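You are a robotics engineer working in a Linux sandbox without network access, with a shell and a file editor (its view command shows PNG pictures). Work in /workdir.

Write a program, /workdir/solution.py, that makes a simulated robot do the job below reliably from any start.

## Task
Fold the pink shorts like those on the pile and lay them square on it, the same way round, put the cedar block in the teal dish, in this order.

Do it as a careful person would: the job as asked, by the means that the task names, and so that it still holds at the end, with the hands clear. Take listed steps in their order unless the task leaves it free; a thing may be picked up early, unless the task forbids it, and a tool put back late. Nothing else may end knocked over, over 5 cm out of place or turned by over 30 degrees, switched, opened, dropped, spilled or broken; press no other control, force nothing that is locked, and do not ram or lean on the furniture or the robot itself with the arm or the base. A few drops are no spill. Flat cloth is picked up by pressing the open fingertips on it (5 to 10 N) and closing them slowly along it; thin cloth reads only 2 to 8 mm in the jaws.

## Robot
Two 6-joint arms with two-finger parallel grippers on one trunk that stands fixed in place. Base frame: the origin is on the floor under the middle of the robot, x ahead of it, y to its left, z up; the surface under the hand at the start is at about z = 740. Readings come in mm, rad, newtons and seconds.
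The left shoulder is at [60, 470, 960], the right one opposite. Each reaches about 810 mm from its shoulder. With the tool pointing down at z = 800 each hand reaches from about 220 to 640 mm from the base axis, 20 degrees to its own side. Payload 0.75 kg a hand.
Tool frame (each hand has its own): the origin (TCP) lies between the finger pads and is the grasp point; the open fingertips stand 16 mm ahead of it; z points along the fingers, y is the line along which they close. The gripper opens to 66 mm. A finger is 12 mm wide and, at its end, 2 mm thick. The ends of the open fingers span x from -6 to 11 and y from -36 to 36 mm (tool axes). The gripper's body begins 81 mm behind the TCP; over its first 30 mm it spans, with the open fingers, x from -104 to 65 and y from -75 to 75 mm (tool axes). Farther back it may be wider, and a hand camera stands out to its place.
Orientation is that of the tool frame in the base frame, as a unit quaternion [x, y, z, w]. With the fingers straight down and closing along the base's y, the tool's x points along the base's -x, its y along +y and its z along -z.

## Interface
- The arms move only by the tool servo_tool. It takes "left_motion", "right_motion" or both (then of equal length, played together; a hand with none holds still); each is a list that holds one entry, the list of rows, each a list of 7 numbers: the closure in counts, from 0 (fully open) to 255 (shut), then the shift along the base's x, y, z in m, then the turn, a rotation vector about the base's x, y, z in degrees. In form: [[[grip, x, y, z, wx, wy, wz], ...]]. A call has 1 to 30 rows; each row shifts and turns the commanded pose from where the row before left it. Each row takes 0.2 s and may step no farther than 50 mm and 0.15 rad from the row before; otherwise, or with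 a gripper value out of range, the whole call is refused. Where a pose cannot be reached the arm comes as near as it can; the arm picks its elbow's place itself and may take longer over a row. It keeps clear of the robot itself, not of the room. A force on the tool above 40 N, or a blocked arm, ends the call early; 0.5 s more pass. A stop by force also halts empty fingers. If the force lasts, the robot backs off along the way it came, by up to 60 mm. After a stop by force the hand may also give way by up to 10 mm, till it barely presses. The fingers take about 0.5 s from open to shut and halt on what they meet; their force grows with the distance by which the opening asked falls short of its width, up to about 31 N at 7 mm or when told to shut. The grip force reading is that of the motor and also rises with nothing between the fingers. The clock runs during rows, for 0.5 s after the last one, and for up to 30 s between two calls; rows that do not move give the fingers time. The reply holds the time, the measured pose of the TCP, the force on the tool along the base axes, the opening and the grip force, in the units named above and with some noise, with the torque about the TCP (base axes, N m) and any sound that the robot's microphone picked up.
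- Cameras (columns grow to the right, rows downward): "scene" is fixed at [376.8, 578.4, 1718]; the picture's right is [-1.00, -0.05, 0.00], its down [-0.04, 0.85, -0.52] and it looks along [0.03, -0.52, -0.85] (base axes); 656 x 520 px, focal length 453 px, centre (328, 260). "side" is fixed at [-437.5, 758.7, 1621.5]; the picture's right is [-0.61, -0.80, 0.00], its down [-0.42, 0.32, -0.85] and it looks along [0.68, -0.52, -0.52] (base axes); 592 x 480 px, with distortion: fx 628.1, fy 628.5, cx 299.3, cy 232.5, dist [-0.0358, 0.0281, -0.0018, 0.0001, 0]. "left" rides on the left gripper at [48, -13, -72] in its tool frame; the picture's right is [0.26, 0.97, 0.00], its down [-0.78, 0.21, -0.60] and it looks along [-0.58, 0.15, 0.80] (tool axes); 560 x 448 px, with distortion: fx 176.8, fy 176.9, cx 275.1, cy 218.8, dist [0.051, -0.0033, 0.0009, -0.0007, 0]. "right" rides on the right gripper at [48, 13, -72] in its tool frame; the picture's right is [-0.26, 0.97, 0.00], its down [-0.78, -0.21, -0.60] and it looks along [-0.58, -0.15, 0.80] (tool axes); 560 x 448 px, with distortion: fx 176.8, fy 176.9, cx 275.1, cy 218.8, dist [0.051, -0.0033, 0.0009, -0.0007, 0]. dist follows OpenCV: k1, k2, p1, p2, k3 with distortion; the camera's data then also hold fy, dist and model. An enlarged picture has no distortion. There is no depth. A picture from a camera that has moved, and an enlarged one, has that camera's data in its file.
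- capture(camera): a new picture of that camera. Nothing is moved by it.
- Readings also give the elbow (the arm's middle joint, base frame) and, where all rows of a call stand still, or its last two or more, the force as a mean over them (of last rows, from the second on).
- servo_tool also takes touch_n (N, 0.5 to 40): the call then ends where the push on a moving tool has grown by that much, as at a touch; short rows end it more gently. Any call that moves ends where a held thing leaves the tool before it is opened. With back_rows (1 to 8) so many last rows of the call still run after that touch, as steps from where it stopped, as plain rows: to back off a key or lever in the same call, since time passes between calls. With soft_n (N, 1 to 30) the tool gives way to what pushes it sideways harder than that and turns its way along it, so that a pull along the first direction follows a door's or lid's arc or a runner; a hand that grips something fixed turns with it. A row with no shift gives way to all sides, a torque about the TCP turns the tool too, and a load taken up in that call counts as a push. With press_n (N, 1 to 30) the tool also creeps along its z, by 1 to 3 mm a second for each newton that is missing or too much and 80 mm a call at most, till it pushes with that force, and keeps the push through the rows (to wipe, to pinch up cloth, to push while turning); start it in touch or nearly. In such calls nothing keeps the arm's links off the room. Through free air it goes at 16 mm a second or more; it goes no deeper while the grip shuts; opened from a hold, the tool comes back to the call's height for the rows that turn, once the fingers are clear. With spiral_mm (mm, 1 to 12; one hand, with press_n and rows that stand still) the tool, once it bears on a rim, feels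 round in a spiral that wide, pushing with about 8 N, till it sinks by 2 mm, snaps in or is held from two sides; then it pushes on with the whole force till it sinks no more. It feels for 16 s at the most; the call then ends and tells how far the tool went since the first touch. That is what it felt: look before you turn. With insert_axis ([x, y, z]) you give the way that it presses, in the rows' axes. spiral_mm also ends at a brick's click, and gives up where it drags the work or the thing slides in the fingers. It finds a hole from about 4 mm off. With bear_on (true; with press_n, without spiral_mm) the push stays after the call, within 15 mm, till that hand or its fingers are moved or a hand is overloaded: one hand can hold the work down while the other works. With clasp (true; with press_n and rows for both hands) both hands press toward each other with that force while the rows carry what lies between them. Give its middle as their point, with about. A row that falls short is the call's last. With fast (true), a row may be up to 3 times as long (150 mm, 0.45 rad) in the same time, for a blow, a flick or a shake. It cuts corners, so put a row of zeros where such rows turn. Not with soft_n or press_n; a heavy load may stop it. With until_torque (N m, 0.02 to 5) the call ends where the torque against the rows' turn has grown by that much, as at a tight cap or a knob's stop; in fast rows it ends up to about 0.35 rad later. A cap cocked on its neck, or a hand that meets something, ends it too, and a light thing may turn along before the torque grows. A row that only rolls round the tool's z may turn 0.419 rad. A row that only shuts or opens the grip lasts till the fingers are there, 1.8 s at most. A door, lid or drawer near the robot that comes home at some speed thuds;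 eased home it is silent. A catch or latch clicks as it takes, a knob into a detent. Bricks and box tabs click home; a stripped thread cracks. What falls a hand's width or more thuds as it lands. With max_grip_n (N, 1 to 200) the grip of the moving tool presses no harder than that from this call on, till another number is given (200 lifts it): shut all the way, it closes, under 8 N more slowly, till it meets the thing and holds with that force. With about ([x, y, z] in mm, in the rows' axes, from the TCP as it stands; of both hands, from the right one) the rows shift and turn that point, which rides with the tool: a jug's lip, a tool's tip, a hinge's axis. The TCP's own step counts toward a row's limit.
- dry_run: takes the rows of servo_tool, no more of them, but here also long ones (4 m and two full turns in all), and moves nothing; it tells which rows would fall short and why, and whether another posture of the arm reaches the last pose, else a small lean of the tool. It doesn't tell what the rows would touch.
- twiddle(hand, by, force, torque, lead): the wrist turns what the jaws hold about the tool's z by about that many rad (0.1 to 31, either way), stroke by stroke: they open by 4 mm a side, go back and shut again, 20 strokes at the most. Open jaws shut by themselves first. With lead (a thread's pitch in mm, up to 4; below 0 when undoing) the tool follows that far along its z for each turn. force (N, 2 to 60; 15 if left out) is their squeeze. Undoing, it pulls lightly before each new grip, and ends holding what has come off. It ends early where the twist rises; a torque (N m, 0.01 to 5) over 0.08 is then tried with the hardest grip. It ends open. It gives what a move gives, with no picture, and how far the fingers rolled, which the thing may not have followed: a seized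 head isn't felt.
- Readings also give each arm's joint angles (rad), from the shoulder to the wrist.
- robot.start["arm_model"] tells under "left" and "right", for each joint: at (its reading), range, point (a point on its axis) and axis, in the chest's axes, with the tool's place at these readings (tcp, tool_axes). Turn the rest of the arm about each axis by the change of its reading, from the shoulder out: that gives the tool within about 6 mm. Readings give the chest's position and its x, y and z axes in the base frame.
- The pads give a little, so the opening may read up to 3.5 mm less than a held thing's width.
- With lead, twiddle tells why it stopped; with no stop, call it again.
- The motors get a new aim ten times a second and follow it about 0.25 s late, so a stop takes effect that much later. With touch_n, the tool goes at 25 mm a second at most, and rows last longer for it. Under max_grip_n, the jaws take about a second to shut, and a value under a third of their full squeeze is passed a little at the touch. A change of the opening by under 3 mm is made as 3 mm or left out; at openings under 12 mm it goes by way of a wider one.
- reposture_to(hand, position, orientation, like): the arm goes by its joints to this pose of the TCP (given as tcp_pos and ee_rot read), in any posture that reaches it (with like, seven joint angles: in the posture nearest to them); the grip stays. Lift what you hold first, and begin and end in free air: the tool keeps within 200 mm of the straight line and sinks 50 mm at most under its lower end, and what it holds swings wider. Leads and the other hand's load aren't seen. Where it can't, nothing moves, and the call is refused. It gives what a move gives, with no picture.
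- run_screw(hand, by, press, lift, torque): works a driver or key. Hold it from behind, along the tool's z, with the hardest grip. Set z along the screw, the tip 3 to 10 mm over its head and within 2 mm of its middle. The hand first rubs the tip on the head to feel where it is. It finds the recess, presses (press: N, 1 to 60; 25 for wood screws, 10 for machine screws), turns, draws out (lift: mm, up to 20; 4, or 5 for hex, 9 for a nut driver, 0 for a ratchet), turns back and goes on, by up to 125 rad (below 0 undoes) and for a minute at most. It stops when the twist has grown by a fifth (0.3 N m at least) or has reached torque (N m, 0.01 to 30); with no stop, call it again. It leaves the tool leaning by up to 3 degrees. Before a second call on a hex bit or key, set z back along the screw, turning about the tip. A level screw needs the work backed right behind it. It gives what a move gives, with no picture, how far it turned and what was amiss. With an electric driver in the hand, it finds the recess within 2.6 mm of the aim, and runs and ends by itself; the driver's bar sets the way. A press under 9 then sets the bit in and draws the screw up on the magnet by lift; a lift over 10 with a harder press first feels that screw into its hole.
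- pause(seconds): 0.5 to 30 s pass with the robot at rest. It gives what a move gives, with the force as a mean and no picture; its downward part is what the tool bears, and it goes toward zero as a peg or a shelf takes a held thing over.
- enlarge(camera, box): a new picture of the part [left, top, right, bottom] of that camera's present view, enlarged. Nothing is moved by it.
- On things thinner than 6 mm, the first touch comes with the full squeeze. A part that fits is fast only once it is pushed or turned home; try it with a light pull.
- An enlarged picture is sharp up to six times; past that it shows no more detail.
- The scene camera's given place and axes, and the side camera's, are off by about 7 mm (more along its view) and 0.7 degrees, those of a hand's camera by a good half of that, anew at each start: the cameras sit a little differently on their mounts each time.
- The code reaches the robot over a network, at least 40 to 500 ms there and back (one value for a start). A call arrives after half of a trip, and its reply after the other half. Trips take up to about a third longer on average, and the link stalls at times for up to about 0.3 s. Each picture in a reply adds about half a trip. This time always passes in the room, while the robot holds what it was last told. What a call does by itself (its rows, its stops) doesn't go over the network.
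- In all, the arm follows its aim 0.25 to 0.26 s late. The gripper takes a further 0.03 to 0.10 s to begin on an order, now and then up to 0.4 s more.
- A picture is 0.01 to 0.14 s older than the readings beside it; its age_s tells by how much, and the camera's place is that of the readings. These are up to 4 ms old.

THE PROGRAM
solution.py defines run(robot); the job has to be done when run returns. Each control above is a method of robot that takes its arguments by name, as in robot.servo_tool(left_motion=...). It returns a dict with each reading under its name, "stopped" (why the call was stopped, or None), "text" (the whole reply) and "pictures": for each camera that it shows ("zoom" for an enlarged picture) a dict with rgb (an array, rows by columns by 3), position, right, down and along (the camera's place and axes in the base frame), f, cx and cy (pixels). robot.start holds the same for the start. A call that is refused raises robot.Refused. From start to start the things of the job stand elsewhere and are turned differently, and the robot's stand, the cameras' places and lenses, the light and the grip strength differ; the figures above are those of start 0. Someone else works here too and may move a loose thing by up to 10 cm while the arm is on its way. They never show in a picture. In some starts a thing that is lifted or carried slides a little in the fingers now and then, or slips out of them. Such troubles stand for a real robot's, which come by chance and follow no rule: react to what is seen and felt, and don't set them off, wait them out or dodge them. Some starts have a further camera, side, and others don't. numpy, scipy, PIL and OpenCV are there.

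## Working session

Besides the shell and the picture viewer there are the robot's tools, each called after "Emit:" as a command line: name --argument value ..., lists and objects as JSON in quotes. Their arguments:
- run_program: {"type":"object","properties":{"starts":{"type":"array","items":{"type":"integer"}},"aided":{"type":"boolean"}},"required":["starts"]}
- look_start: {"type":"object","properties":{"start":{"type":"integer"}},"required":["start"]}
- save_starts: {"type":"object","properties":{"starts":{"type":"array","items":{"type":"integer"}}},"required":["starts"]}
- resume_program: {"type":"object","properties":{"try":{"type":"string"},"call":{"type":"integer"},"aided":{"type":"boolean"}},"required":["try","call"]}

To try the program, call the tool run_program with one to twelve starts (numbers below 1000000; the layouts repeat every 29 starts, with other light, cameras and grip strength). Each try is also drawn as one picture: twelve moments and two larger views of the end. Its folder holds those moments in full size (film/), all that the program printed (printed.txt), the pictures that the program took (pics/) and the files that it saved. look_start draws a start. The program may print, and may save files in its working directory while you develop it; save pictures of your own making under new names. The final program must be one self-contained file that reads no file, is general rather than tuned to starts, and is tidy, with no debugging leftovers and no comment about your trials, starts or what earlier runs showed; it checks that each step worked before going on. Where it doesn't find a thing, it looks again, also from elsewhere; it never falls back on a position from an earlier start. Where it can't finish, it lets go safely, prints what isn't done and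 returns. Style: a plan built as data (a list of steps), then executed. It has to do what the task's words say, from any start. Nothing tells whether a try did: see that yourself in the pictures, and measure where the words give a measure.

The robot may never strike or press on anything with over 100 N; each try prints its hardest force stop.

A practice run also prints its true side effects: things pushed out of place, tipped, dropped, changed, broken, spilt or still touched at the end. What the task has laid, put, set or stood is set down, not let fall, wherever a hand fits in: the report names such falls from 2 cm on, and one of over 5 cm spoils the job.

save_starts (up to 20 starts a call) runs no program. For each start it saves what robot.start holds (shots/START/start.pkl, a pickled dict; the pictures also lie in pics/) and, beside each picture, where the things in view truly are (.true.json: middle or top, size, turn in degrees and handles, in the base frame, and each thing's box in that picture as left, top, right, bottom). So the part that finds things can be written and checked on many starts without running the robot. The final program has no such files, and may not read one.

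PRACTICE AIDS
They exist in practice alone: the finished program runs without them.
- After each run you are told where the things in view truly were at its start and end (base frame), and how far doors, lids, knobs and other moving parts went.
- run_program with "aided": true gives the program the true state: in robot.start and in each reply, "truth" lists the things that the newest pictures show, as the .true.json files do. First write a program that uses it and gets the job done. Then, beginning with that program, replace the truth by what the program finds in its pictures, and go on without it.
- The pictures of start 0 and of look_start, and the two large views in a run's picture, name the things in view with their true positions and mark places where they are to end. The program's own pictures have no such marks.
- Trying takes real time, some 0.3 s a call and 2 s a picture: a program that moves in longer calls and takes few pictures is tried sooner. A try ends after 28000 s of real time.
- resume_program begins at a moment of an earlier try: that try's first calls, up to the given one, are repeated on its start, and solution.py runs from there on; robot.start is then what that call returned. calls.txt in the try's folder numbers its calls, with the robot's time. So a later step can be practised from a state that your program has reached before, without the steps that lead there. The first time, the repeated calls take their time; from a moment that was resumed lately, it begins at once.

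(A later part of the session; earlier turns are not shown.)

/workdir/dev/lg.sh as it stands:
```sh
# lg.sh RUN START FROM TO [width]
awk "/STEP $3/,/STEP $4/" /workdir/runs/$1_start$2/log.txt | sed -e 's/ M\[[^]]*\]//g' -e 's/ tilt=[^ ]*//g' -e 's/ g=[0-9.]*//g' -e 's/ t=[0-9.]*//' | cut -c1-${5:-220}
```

Emit:
run_program --starts '[58,63,74,78,100,106,108,131,132,136,142,145]' --aided true

```text
start 58: the program ran to its end; ended at 258 s after 188 calls; force stops 0; side effects: none; picture: runs/037_start58/film.png
truly, at the start (base frame, mm): pink shorts middle [426.0, 90.0, 743.0], its own corners (two of the hem, then the upper outer ends) [[188.0, -227.0, 746.0], [188.0, 407.0, 746.0], [668.0, 289.0, 746.0], [667.0, -105.0, 750.0]], the middle of its top edge [668.0, 90.0, 743.0], 100% lying open; cedar block middle [622.0, -364.0, 751.0], turned 84.0 degrees; teal dish top [558.0, 427.0, 744.0], turned -95.0 degrees; folded blue shorts middle [311.0, -415.0, 764.0], turned -91.0 degrees; folded yellow shorts middle [317.0, -420.0, 748.0], turned -94.0 degrees; teal dish middle [558.0, 427.0, 751.0], turned -95.0 degrees
truly, at the end (base frame, mm): pink shorts middle [315.0, -378.0, 787.0], its own corners (two of the hem, then the upper outer ends) [[374.0, -553.0, 771.0], [421.0, -388.0, 783.0], [456.0, -416.0, 768.0], [460.0, -408.0, 794.0]], the middle of its top edge [422.0, -235.0, 765.0], 29% lying open; cedar block middle [555.0, 426.0, 755.0], turned 175.0 degrees; teal dish top [558.0, 427.0, 744.0], turned -95.0 degrees; folded blue shorts middle [317.0, -406.0, 764.0], turned -92.0 degrees; folded yellow shorts middle [325.0, -399.0, 748.0], turned -93.0 degrees; teal dish middle [558.0, 427.0, 751.0], turned -95.0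 degrees
The folded shorts seem to lie up to 22 mm off the pile's edges.

start 63: the program ran to its end; ended at 249 s after 228 calls; force stops 0; side effects: none; picture: runs/037_start63/film.png
truly, at the start (base frame, mm): pink shorts middle [426.0, 90.0, 743.0], its own corners (two of the hem, then the upper outer ends) [[188.0, -227.0, 746.0], [188.0, 407.0, 746.0], [668.0, 289.0, 746.0], [667.0, -105.0, 750.0]], the middle of its top edge [668.0, 90.0, 743.0], 100% lying open; cedar block middle [659.0, -393.0, 751.0], turned -101.0 degrees; teal dish top [521.0, 498.0, 744.0], turned -113.0 degrees; teal dish middle [521.0, 498.0, 751.0], turned -113.0 degrees; folded blue shorts middle [310.0, -417.0, 764.0], turned -89.0 degrees; folded yellow shorts middle [317.0, -423.0, 748.0], turned -92.0 degrees
truly, at the end (base frame, mm): pink shorts middle [322.0, -387.0, 782.0], its own corners (two of the hem, then the upper outer ends) [[386.0, -537.0, 773.0], [392.0, -560.0, 783.0], [456.0, -452.0, 773.0], [464.0, -440.0, 801.0]], the middle of its top edge [477.0, -257.0, 776.0], 31% lying open; cedar block middle [521.0, 498.0, 755.0], turned 3.0 degrees; teal dish top [521.0, 498.0, 744.0], turned -113.0 degrees; folded blue shorts middle [333.0, -405.0, 764.0], turned -94.0 degrees; folded yellow shorts middle [341.0, -404.0, 748.0], turned -96.0 degrees; teal dish middle [521.0, 498.0, 751.0], turned -113.0 degrees

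start 74: the program ran to its end; ended at 283 s after 186 calls; force stops 0; side effects: none; picture: runs/037_start74/film.png
truly, at the start (base frame, mm): pink shorts middle [426.0, 40.0, 743.0], its own corners (two of the hem, then the upper outer ends) [[188.0, -277.0, 746.0], [188.0, 357.0, 746.0], [668.0, 239.0, 746.0], [667.0, -155.0, 750.0]], the middle of its top edge [668.0, 40.0, 743.0], 100% lying open; cedar block middle [719.0, -362.0, 751.0], turned -97.0 degrees; teal dish top [621.0, 379.0, 744.0], turned -125.0 degrees; folded blue shorts middle [386.0, -445.0, 764.0], turned -92.0 degrees; folded yellow shorts middle [392.0, -451.0, 748.0], turned -95.0 degrees
truly, at the end (base frame, mm): pink shorts middle [377.0, -426.0, 782.0], its own corners (two of the hem, then the upper outer ends) [[422.0, -602.0, 768.0], [430.0, -615.0, 787.0], [499.0, -496.0, 773.0], [505.0, -493.0, 794.0]], the middle of its top edge [537.0, -308.0, 783.0], 30% lying open; cedar block middle [619.0, 367.0, 755.0], turned -13.0 degrees; teal dish top [621.0, 379.0, 744.0], turned -125.0 degrees; folded blue shorts middle [387.0, -440.0, 764.0], turned -92.0 degrees; folded yellow shorts middle [399.0, -431.0, 748.0], turned -94.0 degrees; teal dish middle [621.0, 379.0, 751.0], turned -125.0 degrees

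start 78: the program ran to its end; ended at 241 s after 176 calls; force stops 0; side effects: none; picture: runs/037_start78/film.png
truly, at the start (base frame, mm): pink shorts middle [426.0, 40.0, 743.0], its own corners (two of the hem, then the upper outer ends) [[188.0, -277.0, 746.0], [188.0, 357.0, 746.0], [668.0, 239.0, 746.0], [667.0, -155.0, 750.0]], the middle of its top edge [668.0, 40.0, 743.0], 100% lying open; cedar block middle [567.0, -467.0, 751.0], turned -115.0 degrees; teal dish top [473.0, 408.0, 744.0], turned -109.0 degrees; folded blue shorts middle [316.0, -457.0, 764.0], turned -90.0 degrees; folded yellow shorts middle [322.0, -463.0, 748.0], turned -92.0 degrees; teal dish middle [473.0, 408.0, 751.0], turned -109.0 degrees
truly, at the end (base frame, mm): pink shorts middle [347.0, -449.0, 782.0], its own corners (two of the hem, then the upper outer ends) [[395.0, -620.0, 741.0], [395.0, -635.0, 775.0], [475.0, -469.0, 773.0], [467.0, -520.0, 789.0]], the middle of its top edge [484.0, -329.0, 788.0], 31% lying open; cedar block middle [470.0, 408.0, 755.0], turned -3.0 degrees; teal dish top [473.0, 408.0, 744.0], turned -109.0 degrees; folded blue shorts middle [348.0, -457.0, 764.0], turned -94.0 degrees; folded yellow shorts middle [355.0, -457.0, 748.0], turned -97.0 degrees; teal dish middle [473.0, 408.0, 751.0], turned -109.0 degrees
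The folded shorts seem to lie up to 31 mm off the pile's edges.

start 100: the program ran to its end; ended at 247 s after 188 calls; force stops 0; side effects: fs shorts is still touched; picture: runs/037_start100/film.png
truly, at the start (base frame, mm): pink shorts middle [426.0, 40.0, 743.0], its own corners (two of the hem, then the upper outer ends) [[188.0, -277.0, 746.0], [188.0, 357.0, 746.0], [668.0, 239.0, 746.0], [667.0, -155.0, 750.0]], the middle of its top edge [668.0, 40.0, 743.0], 100% lying open; cedar block middle [713.0, -258.0, 751.0], turned -162.0 degrees; teal dish top [604.0, 438.0, 744.0], turned -128.0 degrees; folded blue shorts middle [313.0, -469.0, 764.0], turned -90.0 degrees; folded yellow shorts middle [319.0, -475.0, 748.0], turned -93.0 degrees; teal dish middle [604.0, 438.0, 751.0], turned -128.0 degrees
truly, at the end (base frame, mm): pink shorts middle [304.0, -429.0, 783.0], its own corners (two of the hem, then the upper outer ends) [[360.0, -617.0, 767.0], [376.0, -603.0, 788.0], [430.0, -473.0, 773.0], [438.0, -487.0, 792.0]], the middle of its top edge [438.0, -291.0, 789.0], 30% lying open; cedar block middle [606.0, 439.0, 755.0], turned -2.0 degrees; teal dish top [604.0, 438.0, 744.0], turned -128.0 degrees; folded blue shorts middle [313.0, -450.0, 764.0], turned -90.0 degrees; folded yellow shorts middle [320.0, -450.0, 748.0], turned -93.0 degrees; teal dish middle [604.0, 438.0, 751.0], turned -128.0 degrees

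start 106: the program ran to its end; ended at 250 s after 196 calls; force stops 0; side effects: none; picture: runs/037_start106/film.png
truly, at the start (base frame, mm): pink shorts middle [476.0, -60.0, 743.0], its own corners (two of the hem, then the upper outer ends) [[238.0, -377.0, 746.0], [238.0, 257.0, 746.0], [718.0, 139.0, 746.0], [717.0, -255.0, 750.0]], the middle of its top edge [718.0, -60.0, 743.0], 100% lying open; cedar block middle [721.0, -427.0, 751.0], turned -169.0 degrees; teal dish top [585.0, 321.0, 744.0], turned -84.0 degrees; folded blue shorts middle [391.0, -545.0, 764.0], turned -83.0 degrees; teal dish middle [585.0, 321.0, 751.0], turned -84.0 degrees
truly, at the end (base frame, mm): pink shorts middle [393.0, -494.0, 782.0], its own corners (two of the hem, then the upper outer ends) [[468.0, -655.0, 773.0], [489.0, -669.0, 783.0], [522.0, -536.0, 773.0], [532.0, -513.0, 799.0]], the middle of its top edge [504.0, -340.0, 772.0], 30% lying open; cedar block middle [586.0, 323.0, 755.0], turned -14.0 degrees; teal dish top [585.0, 323.0, 744.0], turned -84.0 degrees; folded blue shorts middle [395.0, -521.0, 764.0], turned -83.0 degrees; folded yellow shorts middle [404.0, -505.0, 748.0], turned -86.0 degrees; teal dish middle [585.0, 323.0, 751.0], turned -84.0 degrees
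The folded shorts seem to lie up to 32 mm off the pile's edges.

start 108: the program ran to its end; ended at 448 s after 289 calls; force stops 0; side effects: none; picture: runs/037_start108/film.png
truly, at the start (base frame, mm): pink shorts middle [426.0, 40.0, 743.0], its own corners (two of the hem, then the upper outer ends) [[188.0, -277.0, 746.0], [188.0, 357.0, 746.0], [668.0, 239.0, 746.0], [667.0, -155.0, 750.0]], the middle of its top edge [668.0, 40.0, 743.0], 100% lying open; cedar block middle [719.0, -252.0, 751.0], turned -98.0 degrees; teal dish top [638.0, 364.0, 744.0], turned -117.0 degrees; folded blue shorts middle [342.0, -457.0, 764.0], turned -80.0 degrees; folded yellow shorts middle [349.0, -462.0, 748.0], turned -83.0 degrees
truly, at the end (base frame, mm): pink shorts middle [327.0, -446.0, 781.0], its own corners (two of the hem, then the upper outer ends) [[411.0, -596.0, 773.0], [418.0, -587.0, 788.0], [495.0, -470.0, 770.0], [488.0, -483.0, 793.0]], the middle of its top edge [463.0, -294.0, 784.0], 31% lying open; cedar block middle [616.0, 361.0, 755.0], turned -13.0 degrees; teal dish top [637.0, 364.0, 744.0], turned -117.0 degrees; folded blue shorts middle [339.0, -459.0, 764.0], turned -83.0 degrees; folded yellow shorts middle [349.0, -457.0, 748.0], turned -86.0 degrees; teal dish middle [637.0, 364.0, 751.0], turned -117.0 degrees

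start 131: the program ran to its end; ended at 236 s after 211 calls; force stops 0; side effects: none; picture: runs/037_start131/film.png
truly, at the start (base frame, mm): pink shorts middle [476.0, -60.0, 743.0], its own corners (two of the hem, then the upper outer ends) [[238.0, -377.0, 746.0], [238.0, 257.0, 746.0], [718.0, 139.0, 746.0], [717.0, -255.0, 750.0]], the middle of its top edge [718.0, -60.0, 743.0], 100% lying open; cedar block middle [716.0, -347.0, 751.0], turned -123.0 degrees; teal dish top [614.0, 294.0, 744.0], turned -87.0 degrees; folded blue shorts middle [398.0, -549.0, 764.0], turned -85.0 degrees; folded yellow shorts middle [404.0, -554.0, 748.0], turned -88.0 degrees; teal dish middle [614.0, 294.0, 751.0], turned -87.0 degrees
truly, at the end (base frame, mm): pink shorts middle [388.0, -554.0, 782.0], its own corners (two of the hem, then the upper outer ends) [[462.0, -720.0, 753.0], [472.0, -729.0, 772.0], [534.0, -580.0, 774.0], [527.0, -594.0, 801.0]], the middle of its top edge [521.0, -403.0, 784.0], 31% lying open; cedar block middle [621.0, 296.0, 755.0], turned -18.0 degrees; teal dish top [616.0, 297.0, 744.0], turned -87.0 degrees; folded blue shorts middle [391.0, -560.0, 764.0], turned -86.0 degrees; folded yellow shorts middle [400.0, -559.0, 748.0], turned -89.0 degrees; teal dish middle [616.0, 297.0, 751.0], turned -87.0 degrees
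The folded shorts seem to lie up to 25 mm off the pile's edges.

start 132: the program ran to its end; ended at 243 s after 191 calls; force stops 0; side effects: none; picture: runs/037_start132/film.png
truly, at the start (base frame, mm): pink shorts middle [426.0, 40.0, 743.0], its own corners (two of the hem, then the upper outer ends) [[188.0, -277.0, 746.0], [188.0, 357.0, 746.0], [668.0, 239.0, 746.0], [667.0, -155.0, 750.0]], the middle of its top edge [668.0, 40.0, 743.0], 100% lying open; cedar block middle [719.0, -362.0, 751.0], turned -97.0 degrees; teal dish top [621.0, 379.0, 744.0], turned -125.0 degrees; folded blue shorts middle [386.0, -445.0, 764.0], turned -92.0 degrees; folded yellow shorts middle [392.0, -451.0, 748.0], turned -95.0 degrees
truly, at the end (base frame, mm): pink shorts middle [391.0, -435.0, 781.0], its own corners (two of the hem, then the upper outer ends) [[441.0, -608.0, 763.0], [463.0, -607.0, 779.0], [527.0, -503.0, 773.0], [516.0, -506.0, 796.0]], the middle of its top edge [550.0, -318.0, 792.0], 30% lying open; cedar block middle [614.0, 368.0, 755.0], turned -11.0 degrees; teal dish top [620.0, 379.0, 744.0], turned -125.0 degrees; folded blue shorts middle [399.0, -450.0, 764.0], turned -96.0 degrees; folded yellow shorts middle [406.0, -448.0, 748.0], turned -98.0 degrees; teal dish middle [620.0, 379.0, 751.0], turned -125.0 degrees

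start 136: the program ran to its end; ended at 240 s after 184 calls; force stops 0; side effects: fs shorts is still touched; picture: runs/037_start136/film.png
truly, at the start (base frame, mm): pink shorts middle [426.0, 40.0, 743.0], its own corners (two of the hem, then the upper outer ends) [[188.0, -277.0, 746.0], [188.0, 357.0, 746.0], [668.0, 239.0, 746.0], [667.0, -155.0, 750.0]], the middle of its top edge [668.0, 40.0, 743.0], 100% lying open; cedar block middle [567.0, -467.0, 751.0], turned -115.0 degrees; teal dish top [473.0, 408.0, 744.0], turned -109.0 degrees; folded blue shorts middle [316.0, -457.0, 764.0], turned -90.0 degrees; folded yellow shorts middle [322.0, -463.0, 748.0], turned -92.0 degrees; teal dish middle [473.0, 408.0, 751.0], turned -109.0 degrees
truly, at the end (base frame, mm): pink shorts middle [321.0, -449.0, 782.0], its own corners (two of the hem, then the upper outer ends) [[368.0, -626.0, 749.0], [366.0, -635.0, 771.0], [439.0, -500.0, 773.0], [433.0, -536.0, 787.0]], the middle of its top edge [469.0, -346.0, 788.0], 30% lying open; cedar block middle [471.0, 422.0, 755.0], turned -3.0 degrees; teal dish top [473.0, 408.0, 744.0], turned -109.0 degrees; folded blue shorts middle [321.0, -450.0, 764.0], turned -95.0 degrees; folded yellow shorts middle [327.0, -439.0, 748.0], turned -98.0 degrees; teal dish middle [473.0, 408.0, 751.0], turned -109.0 degrees

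start 142: the program ran to its end; ended at 281 s after 175 calls; force stops 0; side effects: none; picture: runs/037_start142/film.png
truly, at the start (base frame, mm): pink shorts middle [476.0, -10.0, 743.0], its own corners (two of the hem, then the upper outer ends) [[238.0, -327.0, 746.0], [238.0, 307.0, 746.0], [718.0, 189.0, 746.0], [717.0, -205.0, 750.0]], the middle of its top edge [718.0, -10.0, 743.0], 100% lying open; cedar block middle [635.0, -452.0, 751.0], turned -126.0 degrees; teal dish top [624.0, 378.0, 744.0], turned -103.0 degrees; folded blue shorts middle [413.0, -486.0, 764.0], turned -89.0 degrees; folded yellow shorts middle [419.0, -491.0, 748.0], turned -91.0 degrees
truly, at the end (base frame, mm): pink shorts middle [410.0, -469.0, 782.0], its own corners (two of the hem, then the upper outer ends) [[486.0, -617.0, 755.0], [503.0, -625.0, 764.0], [520.0, -550.0, 773.0], [535.0, -551.0, 792.0]], the middle of its top edge [560.0, -369.0, 767.0], 29% lying open; cedar block middle [620.0, 366.0, 755.0], turned -10.0 degrees; teal dish top [624.0, 378.0, 744.0], turned -103.0 degrees; folded blue shorts middle [396.0, -482.0, 764.0], turned -89.0 degrees; folded yellow shorts middle [423.0, -478.0, 748.0], turned -92.0 degrees; teal dish middle [624.0, 378.0, 751.0], turned -103.0 degrees

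start 145: the program ran to its end; ended at 285 s after 199 calls; force stops 0; side effects: none; picture: runs/037_start145/film.png
truly, at the start (base frame, mm): pink shorts middle [426.0, 90.0, 743.0], its own corners (two of the hem, then the upper outer ends) [[188.0, -227.0, 746.0], [188.0, 407.0, 746.0], [668.0, 289.0, 746.0], [667.0, -105.0, 750.0]], the middle of its top edge [668.0, 90.0, 743.0], 100% lying open; cedar block middle [622.0, -364.0, 751.0], turned 84.0 degrees; teal dish top [558.0, 427.0, 744.0], turned -95.0 degrees; folded blue shorts middle [311.0, -415.0, 764.0], turned -91.0 degrees; folded yellow shorts middle [317.0, -420.0, 748.0], turned -94.0 degrees; teal dish middle [558.0, 427.0, 751.0], turned -95.0 degrees
truly, at the end (base frame, mm): pink shorts middle [323.0, -394.0, 782.0], its own corners (two of the hem, then the upper outer ends) [[373.0, -563.0, 773.0], [398.0, -563.0, 767.0], [466.0, -458.0, 772.0], [472.0, -444.0, 792.0]], the middle of its top edge [474.0, -263.0, 775.0], 31% lying open; cedar block middle [558.0, 423.0, 755.0], turned 174.0 degrees; teal dish top [558.0, 427.0, 744.0], turned -95.0 degrees; folded blue shorts middle [332.0, -411.0, 764.0], turned -95.0 degrees; folded yellow shorts middle [341.0, -411.0, 748.0], turned -98.0 degrees; teal dish middle [558.0, 427.0, 751.0], turned -95.0 degrees
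```

```bash
cd /workdir && python3 dev/res.py 037 | cut -c1-260; python3 dev/mv.py pack 4 380 037 end
```

```text
58: [107  72] out far,left,near,right [6,30,-6,-20] S[241,21] W[279,284] H[202,-297,0] near[[6,-39],[30,-286]] hands[0,-17] top 44 seen [5,21,5,-22.] pile[347,-190]7.0 n6 final[4,23,-4,-14]  82 pinch:449 stopped in row 1 (left hand): the held thing left the to
63: [61 80] out far,left,near,right [-4,-1,-13,3] S[274,-1] W[265,273] H[208,-309,11] near[[13,-16],[23,-280]] hands[-3,-4] top 36 seen [1,0,-3,-4.] pile[358,-219]1.0 n4  175 hover:948 stopped in row 6 (left hand): the held thing left the tool; the commanded p
74: [63 82] out far,left,near,right [7,-9,6,9] S[285,-15] W[255,261] H[191,-326,19] near[[36,-9],[-6,-255]] hands[-8,-2] top 36 seen [3,0,6,8.] pile[408,-211]13.0 n5 final[6,-12,9,15]  83 pinch:449 stopped in row 1 (left hand): the held thing left the tool; th
78: [113  70] out far,left,near,right [-10,-2,-4,25] S[265,-19] W[268,263] H[199,-332,-31] near[[48,-3],[4,-284]] hands[7,0] top 31 seen [-7,4,-3,31.] pile[365,-235]7.0 n3 final[-11,-2,-2,16] 
100: [135  68] out far,left,near,right [-13,5,2,8] S[265,-1] W[256,264] H[187,-325,-5] near[[40,5],[-2,-267]] hands[5,2] top 33 seen [-6,7,-5,-7.] pile[361,-219]5.0 n3 
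106: [68 46] out far,left,near,right [0,19,-8,-7] S[274,12] W[265,278] H[216,-310,11] near[[48,9],[8,-246]] hands[-2,-2] top 41 seen [-4,32,-6,-12.] pile[405,-214]9.0 n5 final[-2,15,-7,0]  84 pinch:450 stopped in row 2 (right hand): the held thing left the too
108: [122  71] out far,left,near,right [18,-7,-15,-13] S[280,-8] W[296,285] H[194,-304,1] near[[15,-21],[20,-295]] hands[-14,-4] top 32 seen [5,-1,10,-19.] pile[404,-196]2.0 n6 final[14,-9,-16,-14] 
131: [53 63] out far,left,near,right [2,-10,-30,23] S[280,-10] W[280,272] H[208,-332,1] near[[30,-17],[31,-292]] hands[-4,0] top 46 seen [2,-6,-11,25.] pile[410,-244]10.0 n5 
132: [112  75] out far,left,near,right [-3,-9,-9,-8] S[275,-9] W[271,262] H[198,-309,-8] near[[27,-9],[9,-278]] hands[-8,-4] top 32 seen [-5,0,3,-11.] pile[420,-218]10.0 n5 
136: [79 81] out far,left,near,right [3,-11,-3,17] S[279,-37] W[263,259] H[203,-334,6] near[[51,-11],[3,-275]] hands[1,-2] top 33 seen [2,-2,-2,6.] pile[365,-233]9.0 n4 final[1,-16,-4,22]  85 pinch:449 stopped in row 1 (left hand): the held thing left the tool
142: [55 78] out far,left,near,right [28,-10,-23,-15] S[304,-46] W[262,277] H[245,-302,-7] near[[51,-10],[23,-258]] hands[-3,-3] top 37 seen [0,1,-2,10.] pile[398,-190]12.0 n5 
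145: [59 69] out far,left,near,right [4,4,-9,-11] S[268,0] W[275,282] H[191,-306,1] near[[9,-28],[19,-282]] hands[-2,-3] top 38 seen [3,5,-0,-4.] pile[361,-194]1.0 n4 
far left near right | nearL nearR | handL handR | S W H Sv top
[  3.2  -0.1  -9.3   0.9  31.2  13.5  -2.6  -3.2 274.2 270.6 213.1  -9.4  36.6]
[10.8 12.4  9.6 14.8 16.3 11.9  5.5  4.5 14.2  9.2 15.8 17.9  4.7]
```

View /workdir/dev/v.png

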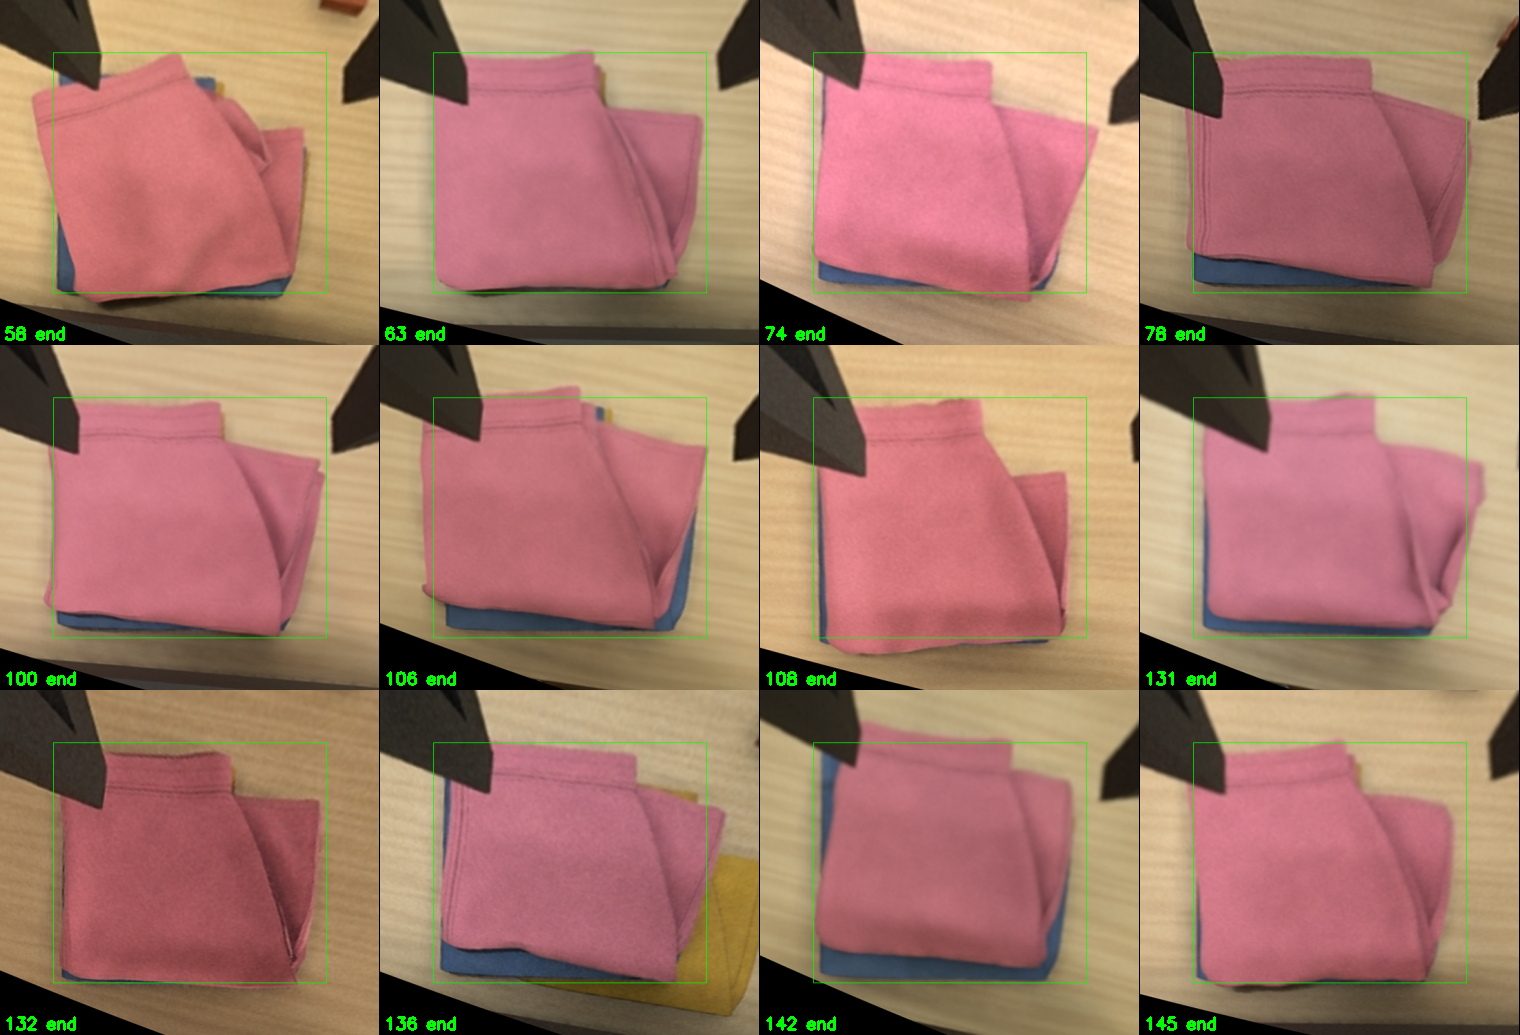

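```bash
cd /workdir && python3 dev/res.py 032 | tail -3;  python3 dev/res.py 033 | tail -2; for s in 58 63 74 78 100 106 108 131 132 136 142 145; do echo -n "$s: "; grep "FIND HALVED" runs/037_start$s/log.txt | tail -1 | awk '{printf "%s %s ",$3,$5}'; grep -h "n: o \|n: pulled" runs/037_start$s/log.txt | sed 's/ n: //; s/^o //' | tr -d '\n' | cut -c1-200; echo; done; python3 dev/mv.py half 4 380 037 halved
```

```text
far left near right | nearL nearR | handL handR | S W H Sv top
[ -1.2  -3.6  -6.    1.3  32.5   6.4  -2.5  -2.  272.4 268.  201.5 -11.   34.2]
[ 6.9  8.  11.1 12.7  9.8 11.4  8.   4.4 11.1  6.4 21.  10.6  3.3]
[ -1.7   3.9  -9.8  -2.8  29.2  13.4   0.5  -2.2 271.2 270.5 209.    0.4  38.8]
[ 5.1  5.9  4.1  8.7 12.7  7.8  7.5  3.2  7.   5.8 16.5  8.1  5.4]
58: [684.6,233.5,-7.9,-14.8,-20.2,-16.1,9.7] 0.67 27 14 6.5;14 14 4.9;4 13 2.5;4 13 2.8;6 16 5.4;-3 10 1.6;pulled [11. 20.] left [  0. -17.] aside -14;

63: [672.3,234.8,-1.3,-2.1,-8.5,-26.2,3.3] 0.93 29 1 3.1;18 2 0.8;5 0 -0.4;0 0 -0.6;pulled [22.  5.] left [-3. -4.] aside 2;

74: [685.0,211.8,-8.5,-10.5,-19.1,-29.8,8.1] 0.78 30 -6 0.3;19 -9 -3.6;8 -11 -4.6;2 -10 -2.9;-0 -5 -2.1;pulled [36.  3.] left [-8. -2.] aside 10;

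78: [692.7,207.8,-5.8,9.6,-12.9,-41.6,-12.4] 0.94 22 -3 4.5;12 -2 1.4;1 -0 -0.1;pulled [12.  0.] left [7. 0.] aside 9;

100: [698.2,221.4,-5.2,-3.1,-18.5,-34.8,-1.1] 0.88 20 -8 6.4;8 -3 2.7;0 -1 0.8;pulled [ 4. -2.] left [5. 2.] aside 14;

106: [681.6,199.1,-7.7,-20.9,2.7,-24.6,5.3] 0.5 32 1 1.2;19 -1 -0.4;5 -7 -1.5;1 -6 -1.3;-1 -6 -1.3;pulled [26.  3.] left [-2. -2.] aside 6;

108: [687.8,231.5,-8.2,-6.9,-26.7,-42.6,-9.3] 0.82 28 -8 -1.4;19 -8 -3.6;10 -8 -6.0;4 -7 -4.7;1 -6 -2.7;0 -4 -1.6;pulled [44.  3.] left [-14.  -4.] aside 2;

131: [681.2,173.9,-8.3,-8.9,-33.8,-56.7,18.7] 0.73 25 -10 -0.6;16 -13 -3.1;6 -12 -4.7;2 -10 -2.5;-0 -8 -1.6;pulled [32. -1.] left [-4.  0.] aside 14;

132: [694.2,210.1,-7.5,-5.0,-13.6,-37.3,-4.3] 0.84 26 0 -0.6;15 -8 -2.0;5 -9 -3.1;1 -7 -2.1;-2 -5 -1.2;pulled [29.  0.] left [-8. -4.] aside 6;

136: [682.5,228.4,-1.7,13.4,-11.6,-27.0,-5.8] 0.67 29 -6 2.0;20 1 0.6;8 -0 -0.8;2 -2 -0.8;pulled [25.  7.] left [ 1. -2.] aside 5;

142: [666.7,271.2,-3.4,-52.7,-16.2,-7.7,-19.1] 0.69 24 -11 -0.5;15 -6 -4.1;7 -4 -3.0;0 -5 -2.5;-1 -9 -2.7;pulled [30.  2.] left [-3. -3.] aside 5;

145: [686.8,249.2,-5.6,-15.6,-24.8,-22.6,1.5] 0.95 29 2 2.3;18 3 0.9;5 1 -0.1;0 0 -0.3;pulled [21.  5.] left [-2. -3.] aside -1;
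```

View /workdir/dev/v.png

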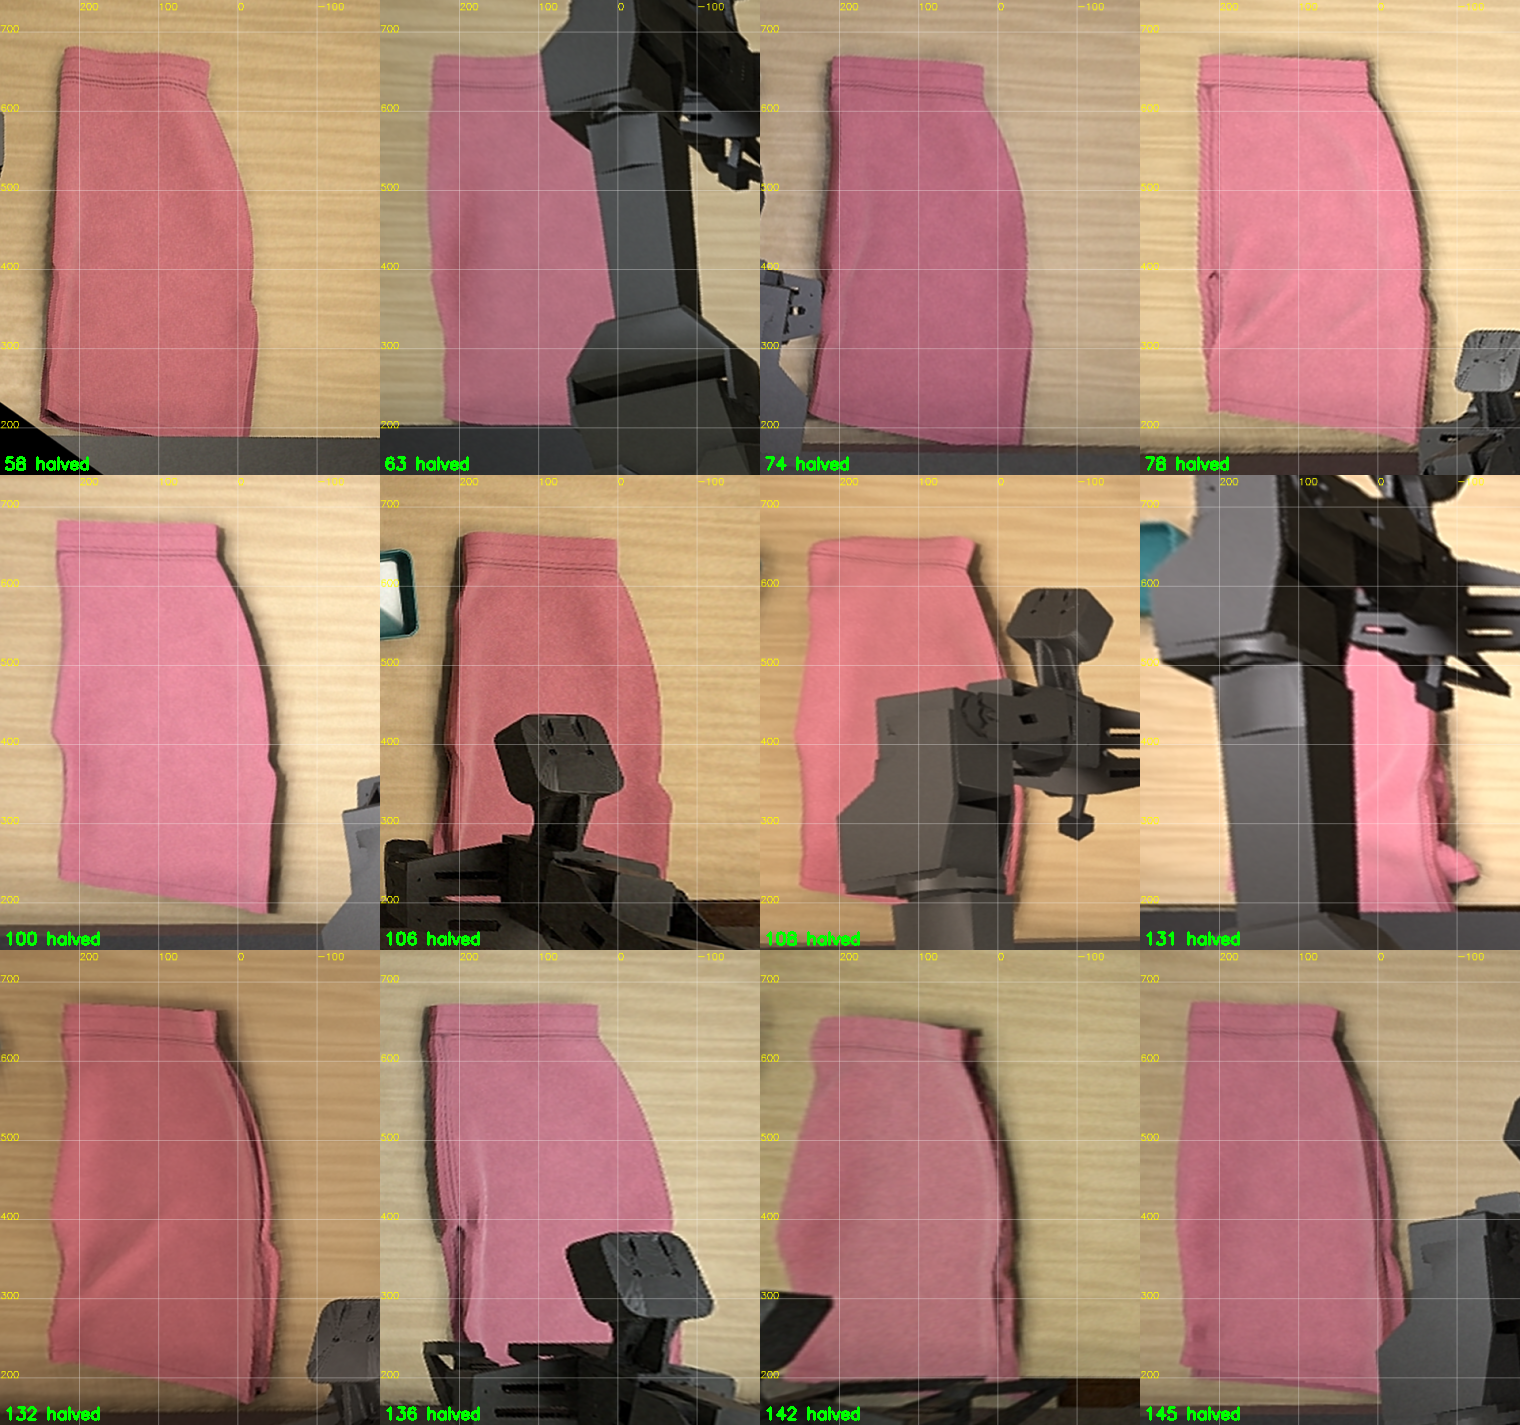

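```bash
cd /workdir && python3 dev/mv.py spack 4 380 037 laid2; for s in 58 74 78 100 106 108 131 142; do echo -n "$s: "; grep -h "n: off" runs/037_start$s/log.txt | sed -n '1p;$p' | sed 's/ n: off//; s/  */ /g' | tr -d '\n'; grep "RESULT laid2" runs/037_start$s/log.txt | awk '{print " ",$4}'; done
```

```text
58:  [25 33 99 99 99 99 99 11 19 99] [ 0 -17 99 99 99 10 12 -16 -1 11]  [[202,-296,0],[243,-131,12],[278,-156,-4],[282,-151,24],[241,22,-7]]
74:  [ 26 33 -5 -4 -5 -7 -10 33 29 29] [ -7 -1 -1 -4 -5 99 -25 9 4 -1]  [[183,-314,0],[191,-326,19],[255,-205,1],[260,-200,24],[283,-17,18]]
78:  [22 29 -8 -2 7 99 99 11 14 18] [ 7 0 -4 0 3 99 99 1 -1 0]  [[198,-332,-31],[200,-331,6],[267,-159,1],[264,-211,16],[265,-21,17]]
100:  [ 19 30 -12 -6 5 99 99 4 10 17] [ 5 1 -3 -2 4 99 99 -3 99 -4]  [[187,-325,-4],[201,-310,16],[256,-182,1],[263,-194,23],[265,-2,19]]
106:  [29 33 99 99 99 4 -3 28 32 34] [-2 -2 99 99 99 -5 -8 2 2 0]  [[196,-294,1],[215,-310,11],[265,-182,1],[277,-162,26],[273,13,2]]
108:  [ 27 31 -18 -18 -14 5 6 29 29 28] [-14 -3 -15 -12 -6 3 7 4 6 9]  [[194,-304,1],[202,-295,16],[296,-189,1],[283,-197,25],[281,-10,14]]
131:  [ 25 31 99 99 -15 99 -9 28 19 23] [ -4 0 99 -10 -10 99 99 8 -2 2]  [[198,-323,-19],[208,-332,1],[280,-188,2],[271,-201,30],[279,-13,15]]
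142:  [ 21 31 -12 -10 -16 99 99 99 25 20] [ -3 -2 -10 -10 99 99 99 99 9 -2]  [[226,-293,-15],[244,-301,-6],[261,-226,1],[275,-227,22],[303,-46,-3]]
```

View /workdir/dev/v.png

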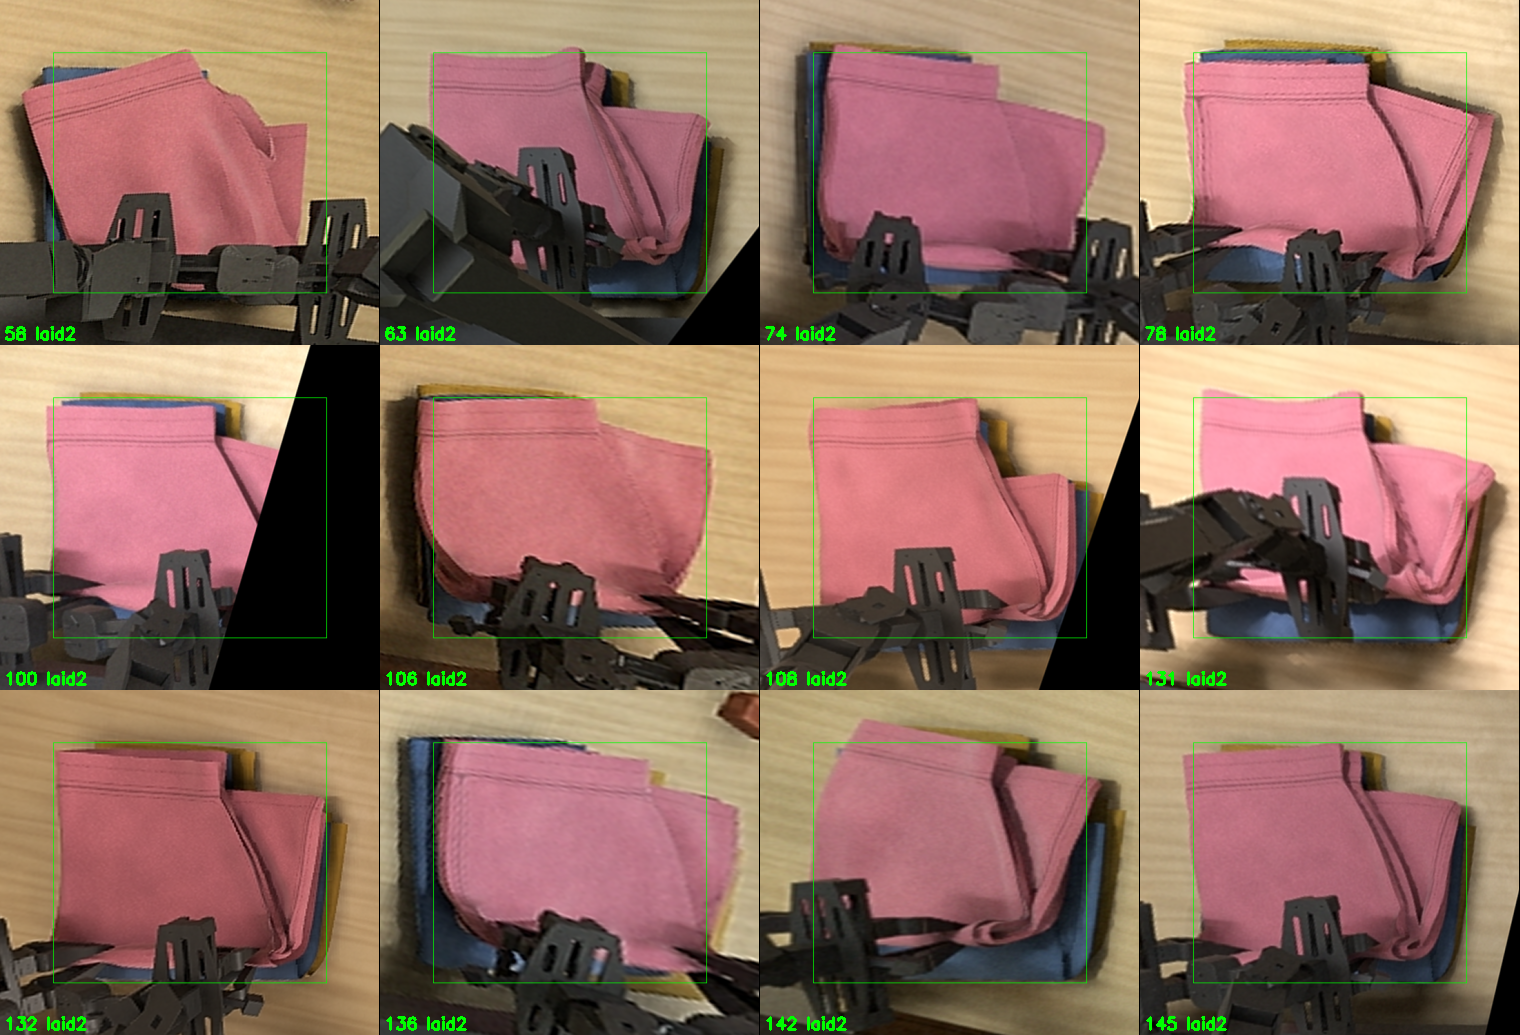

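```bash
cd /workdir && for d in runs/03[237]_start*; do grep "RESULT \(hang2\|end\)" $d/log.txt | awk '{print $(NF-1),$NF}' | tr -d '[]' | tr ',' ' ' | paste - - | awk '{printf "%d,%d,%d ",$4-$1,$5-$2,$6-$3}'; done; echo; bash dev/lg.sh 037 136 fetch_pile see_cross_line 130 | grep -v see_pile; bash dev/lg.sh 037 142 return_pile deliver_block 130 | grep -v see_pile
```

```text
-2,0,1 -5,1,1 -1,1,0 -2,0,0 -4,0,0 -1,0,1 -2,0,0 -1,0,0 -1,1,0 -3,0,1 -3,0,0 -2,0,0 -3,0,1 -1,0,0 -2,0,0 -1,1,0 -1,0,0 -1,0,0 -1,0,0 -2,0,0 -1,0,0 -1,0,0 -5,-1,0 -3,0,0 -2,0,0 -1,0,0 -2,0,0 -20,-2,0 -2,0,0 0,-1,0 -2,0,0 -2,0,0 -2,0,0 
STEP fetch_pile W=550
 SNAP halved 50 [[192,-59,756],[217,-61,741],[619,121,742],[669,33,752]] [671,225,755] 767.0
 FIND PILE [316.1,-457.7,-1.4] err[0.1,-0.7,-1.4] 0.7 0.44 r[0.4,-0.3,0.2,0.9,1.1,-0.1]off[1,0,0]
 goal [380.6,-238.3,6.4]
 n: shove [ 316.1 -457.7   -1.4] way [ 32.2 109.7   3.9] u -33;
54 push:722 r[280,-637,754] e[1,-1,9] F[1,-1,4] w=0.0 a[1.4,0.7,0.2] 
55 push:727 r[277,-625,753] e[-2,1,3] F[6,-6,-6] w=0.0 a[2.1,1.3,0.1] 
56 push:727 r[293,-570,752] e[-1,-3,5] F[5,-6,-2] w=0.0 a[1.3,1.1,0.0] 
57 push:727 r[307,-535,753] e[0,-4,5] F[3,-4,-4] w=0.0 a[1.4,0.8,-0.5] 
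58 push:727 r[318,-498,754] e[-4,-2,6] F[-5,-4,6] w=0.0 a[1.4,1.1,-0.2] 
59 push:729 r[321,-533,897] e[-3,3,-1] F[2,0,-5] w=0.0 a[1.8,1.6,0.4] 
 FIND PILE [342.8,-348.4,2.8] err[0.8,-5.4,-1.2] 0.84 0.93 r[1.1,-1.5,-0.5,2.3,1.8,-1.1]off[2,0,-1]
 n: shove [ 342.8 -348.4    2.8] way [ 37.8 110.2   3.6] u -54;
63 push:722 r[296,-528,755] e[-1,0,10] F[1,0,5] w=0.0 a[1.1,0.6,0.0] 
64 push:727 r[295,-517,755] e[-2,0,5] F[6,-3,-8] w=0.0 a[1.2,0.8,0.2] 
65 push:727 r[307,-461,756] e[-4,-2,6] F[-4,-3,0] w=0.0 a[1.1,1.4,-0.0] 
66 push:727 r[325,-425,759] e[-2,-2,8] F[-8,-3,4] w=0.0 a[0.9,0.8,-0.1] 
67 push:727 r[342,-388,759] e[-1,-1,5] F[-6,-2,2] w=0.0 a[0.9,0.7,0.0] 
68 push:729 r[345,-425,904] e[-3,2,1] F[1,1,-6] w=0.0 a[1.1,1.7,0.5] 
 FIND PILE [368.8,-234.4,8.2] err[1.8,-1.4,-0.8] 0.87 0.94 r[0.5,-0.9,-0.1,1.4,0.8,-1.4]off[1,-1,-1]
STEP see_cross_line W=592
STEP return_pile W=1302
 n: shove [ 417.  -191.    10.6] way [  -2.5 -149.    -5.3] u 38;
115 push:722 r[421,11,748] e[3,0,-4] F[-6,-11,4] w=0.0 a[-0.5,1.3,-0.1] 
116 push:727 r[422,0,743] e[1,-1,-8] F[-6,-10,2] w=0.0 a[-0.4,1.4,0.1] 
117 push:727 r[421,-67,742] e[-8,4,-11] F[0,2,-4] w=0.0 a[-0.1,1.9,0.8] 
118 push:727 r[425,-120,744] e[-8,2,-11] F[12,15,-6] w=0.0 a[-0.4,2.6,0.6] 
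119 push:727 r[429,-167,748] e[-8,5,-9] F[12,14,-5] w=0.0 a[-0.2,2.3,0.6] 
120 push:729 r[432,-135,889] e[-2,-3,-18] F[3,3,-6] w=0.0 a[-1.2,2.5,-0.2] 
 FIND PACKET [418.9,-339.2,1.8] err[19.9,-2.2,-2.2] 0.9 0.91 r[0.0,0.7,-0.2,-1.9,-0.0,2.3]off[-2,-5,4]
 n: shove [ 418.9 -339.2    1.8] way [  -6.9 -149.9   -1.7] u 14;
124 push:722 r[429,-136,755] e[2,5,3] F[1,1,3] w=0.0 a[0.7,1.2,-0.2] 
125 push:727 r[425,-151,741] e[-2,0,-10] F[10,10,-5] w=0.0 a[-0.3,2.2,-0.2] 
126 push:727 r[421,-218,745] e[-6,5,-9] F[10,10,-6] w=0.0 a[-0.0,2.3,0.5] 
127 push:727 r[422,-270,749] e[-5,4,-5] F[10,10,-6] w=0.0 a[0.1,2.0,0.3] 
128 push:727 r[422,-317,750] e[-4,7,-3] F[8,9,-2] w=0.0 a[0.7,2.0,0.4] 
129 push:729 r[423,-288,893] e[-3,-4,-10] F[2,1,-6] w=0.0 a[-0.2,2.6,-0.2] 
 FIND PACKET [415.2,-487.1,-1.8] err[19.2,-5.1,-2.8] 0.88 0.88 r[0.2,1.6,-0.2,-4.4,1.1,3.1]off[-4,-3,5]
STEP deliver_block W=1397
```

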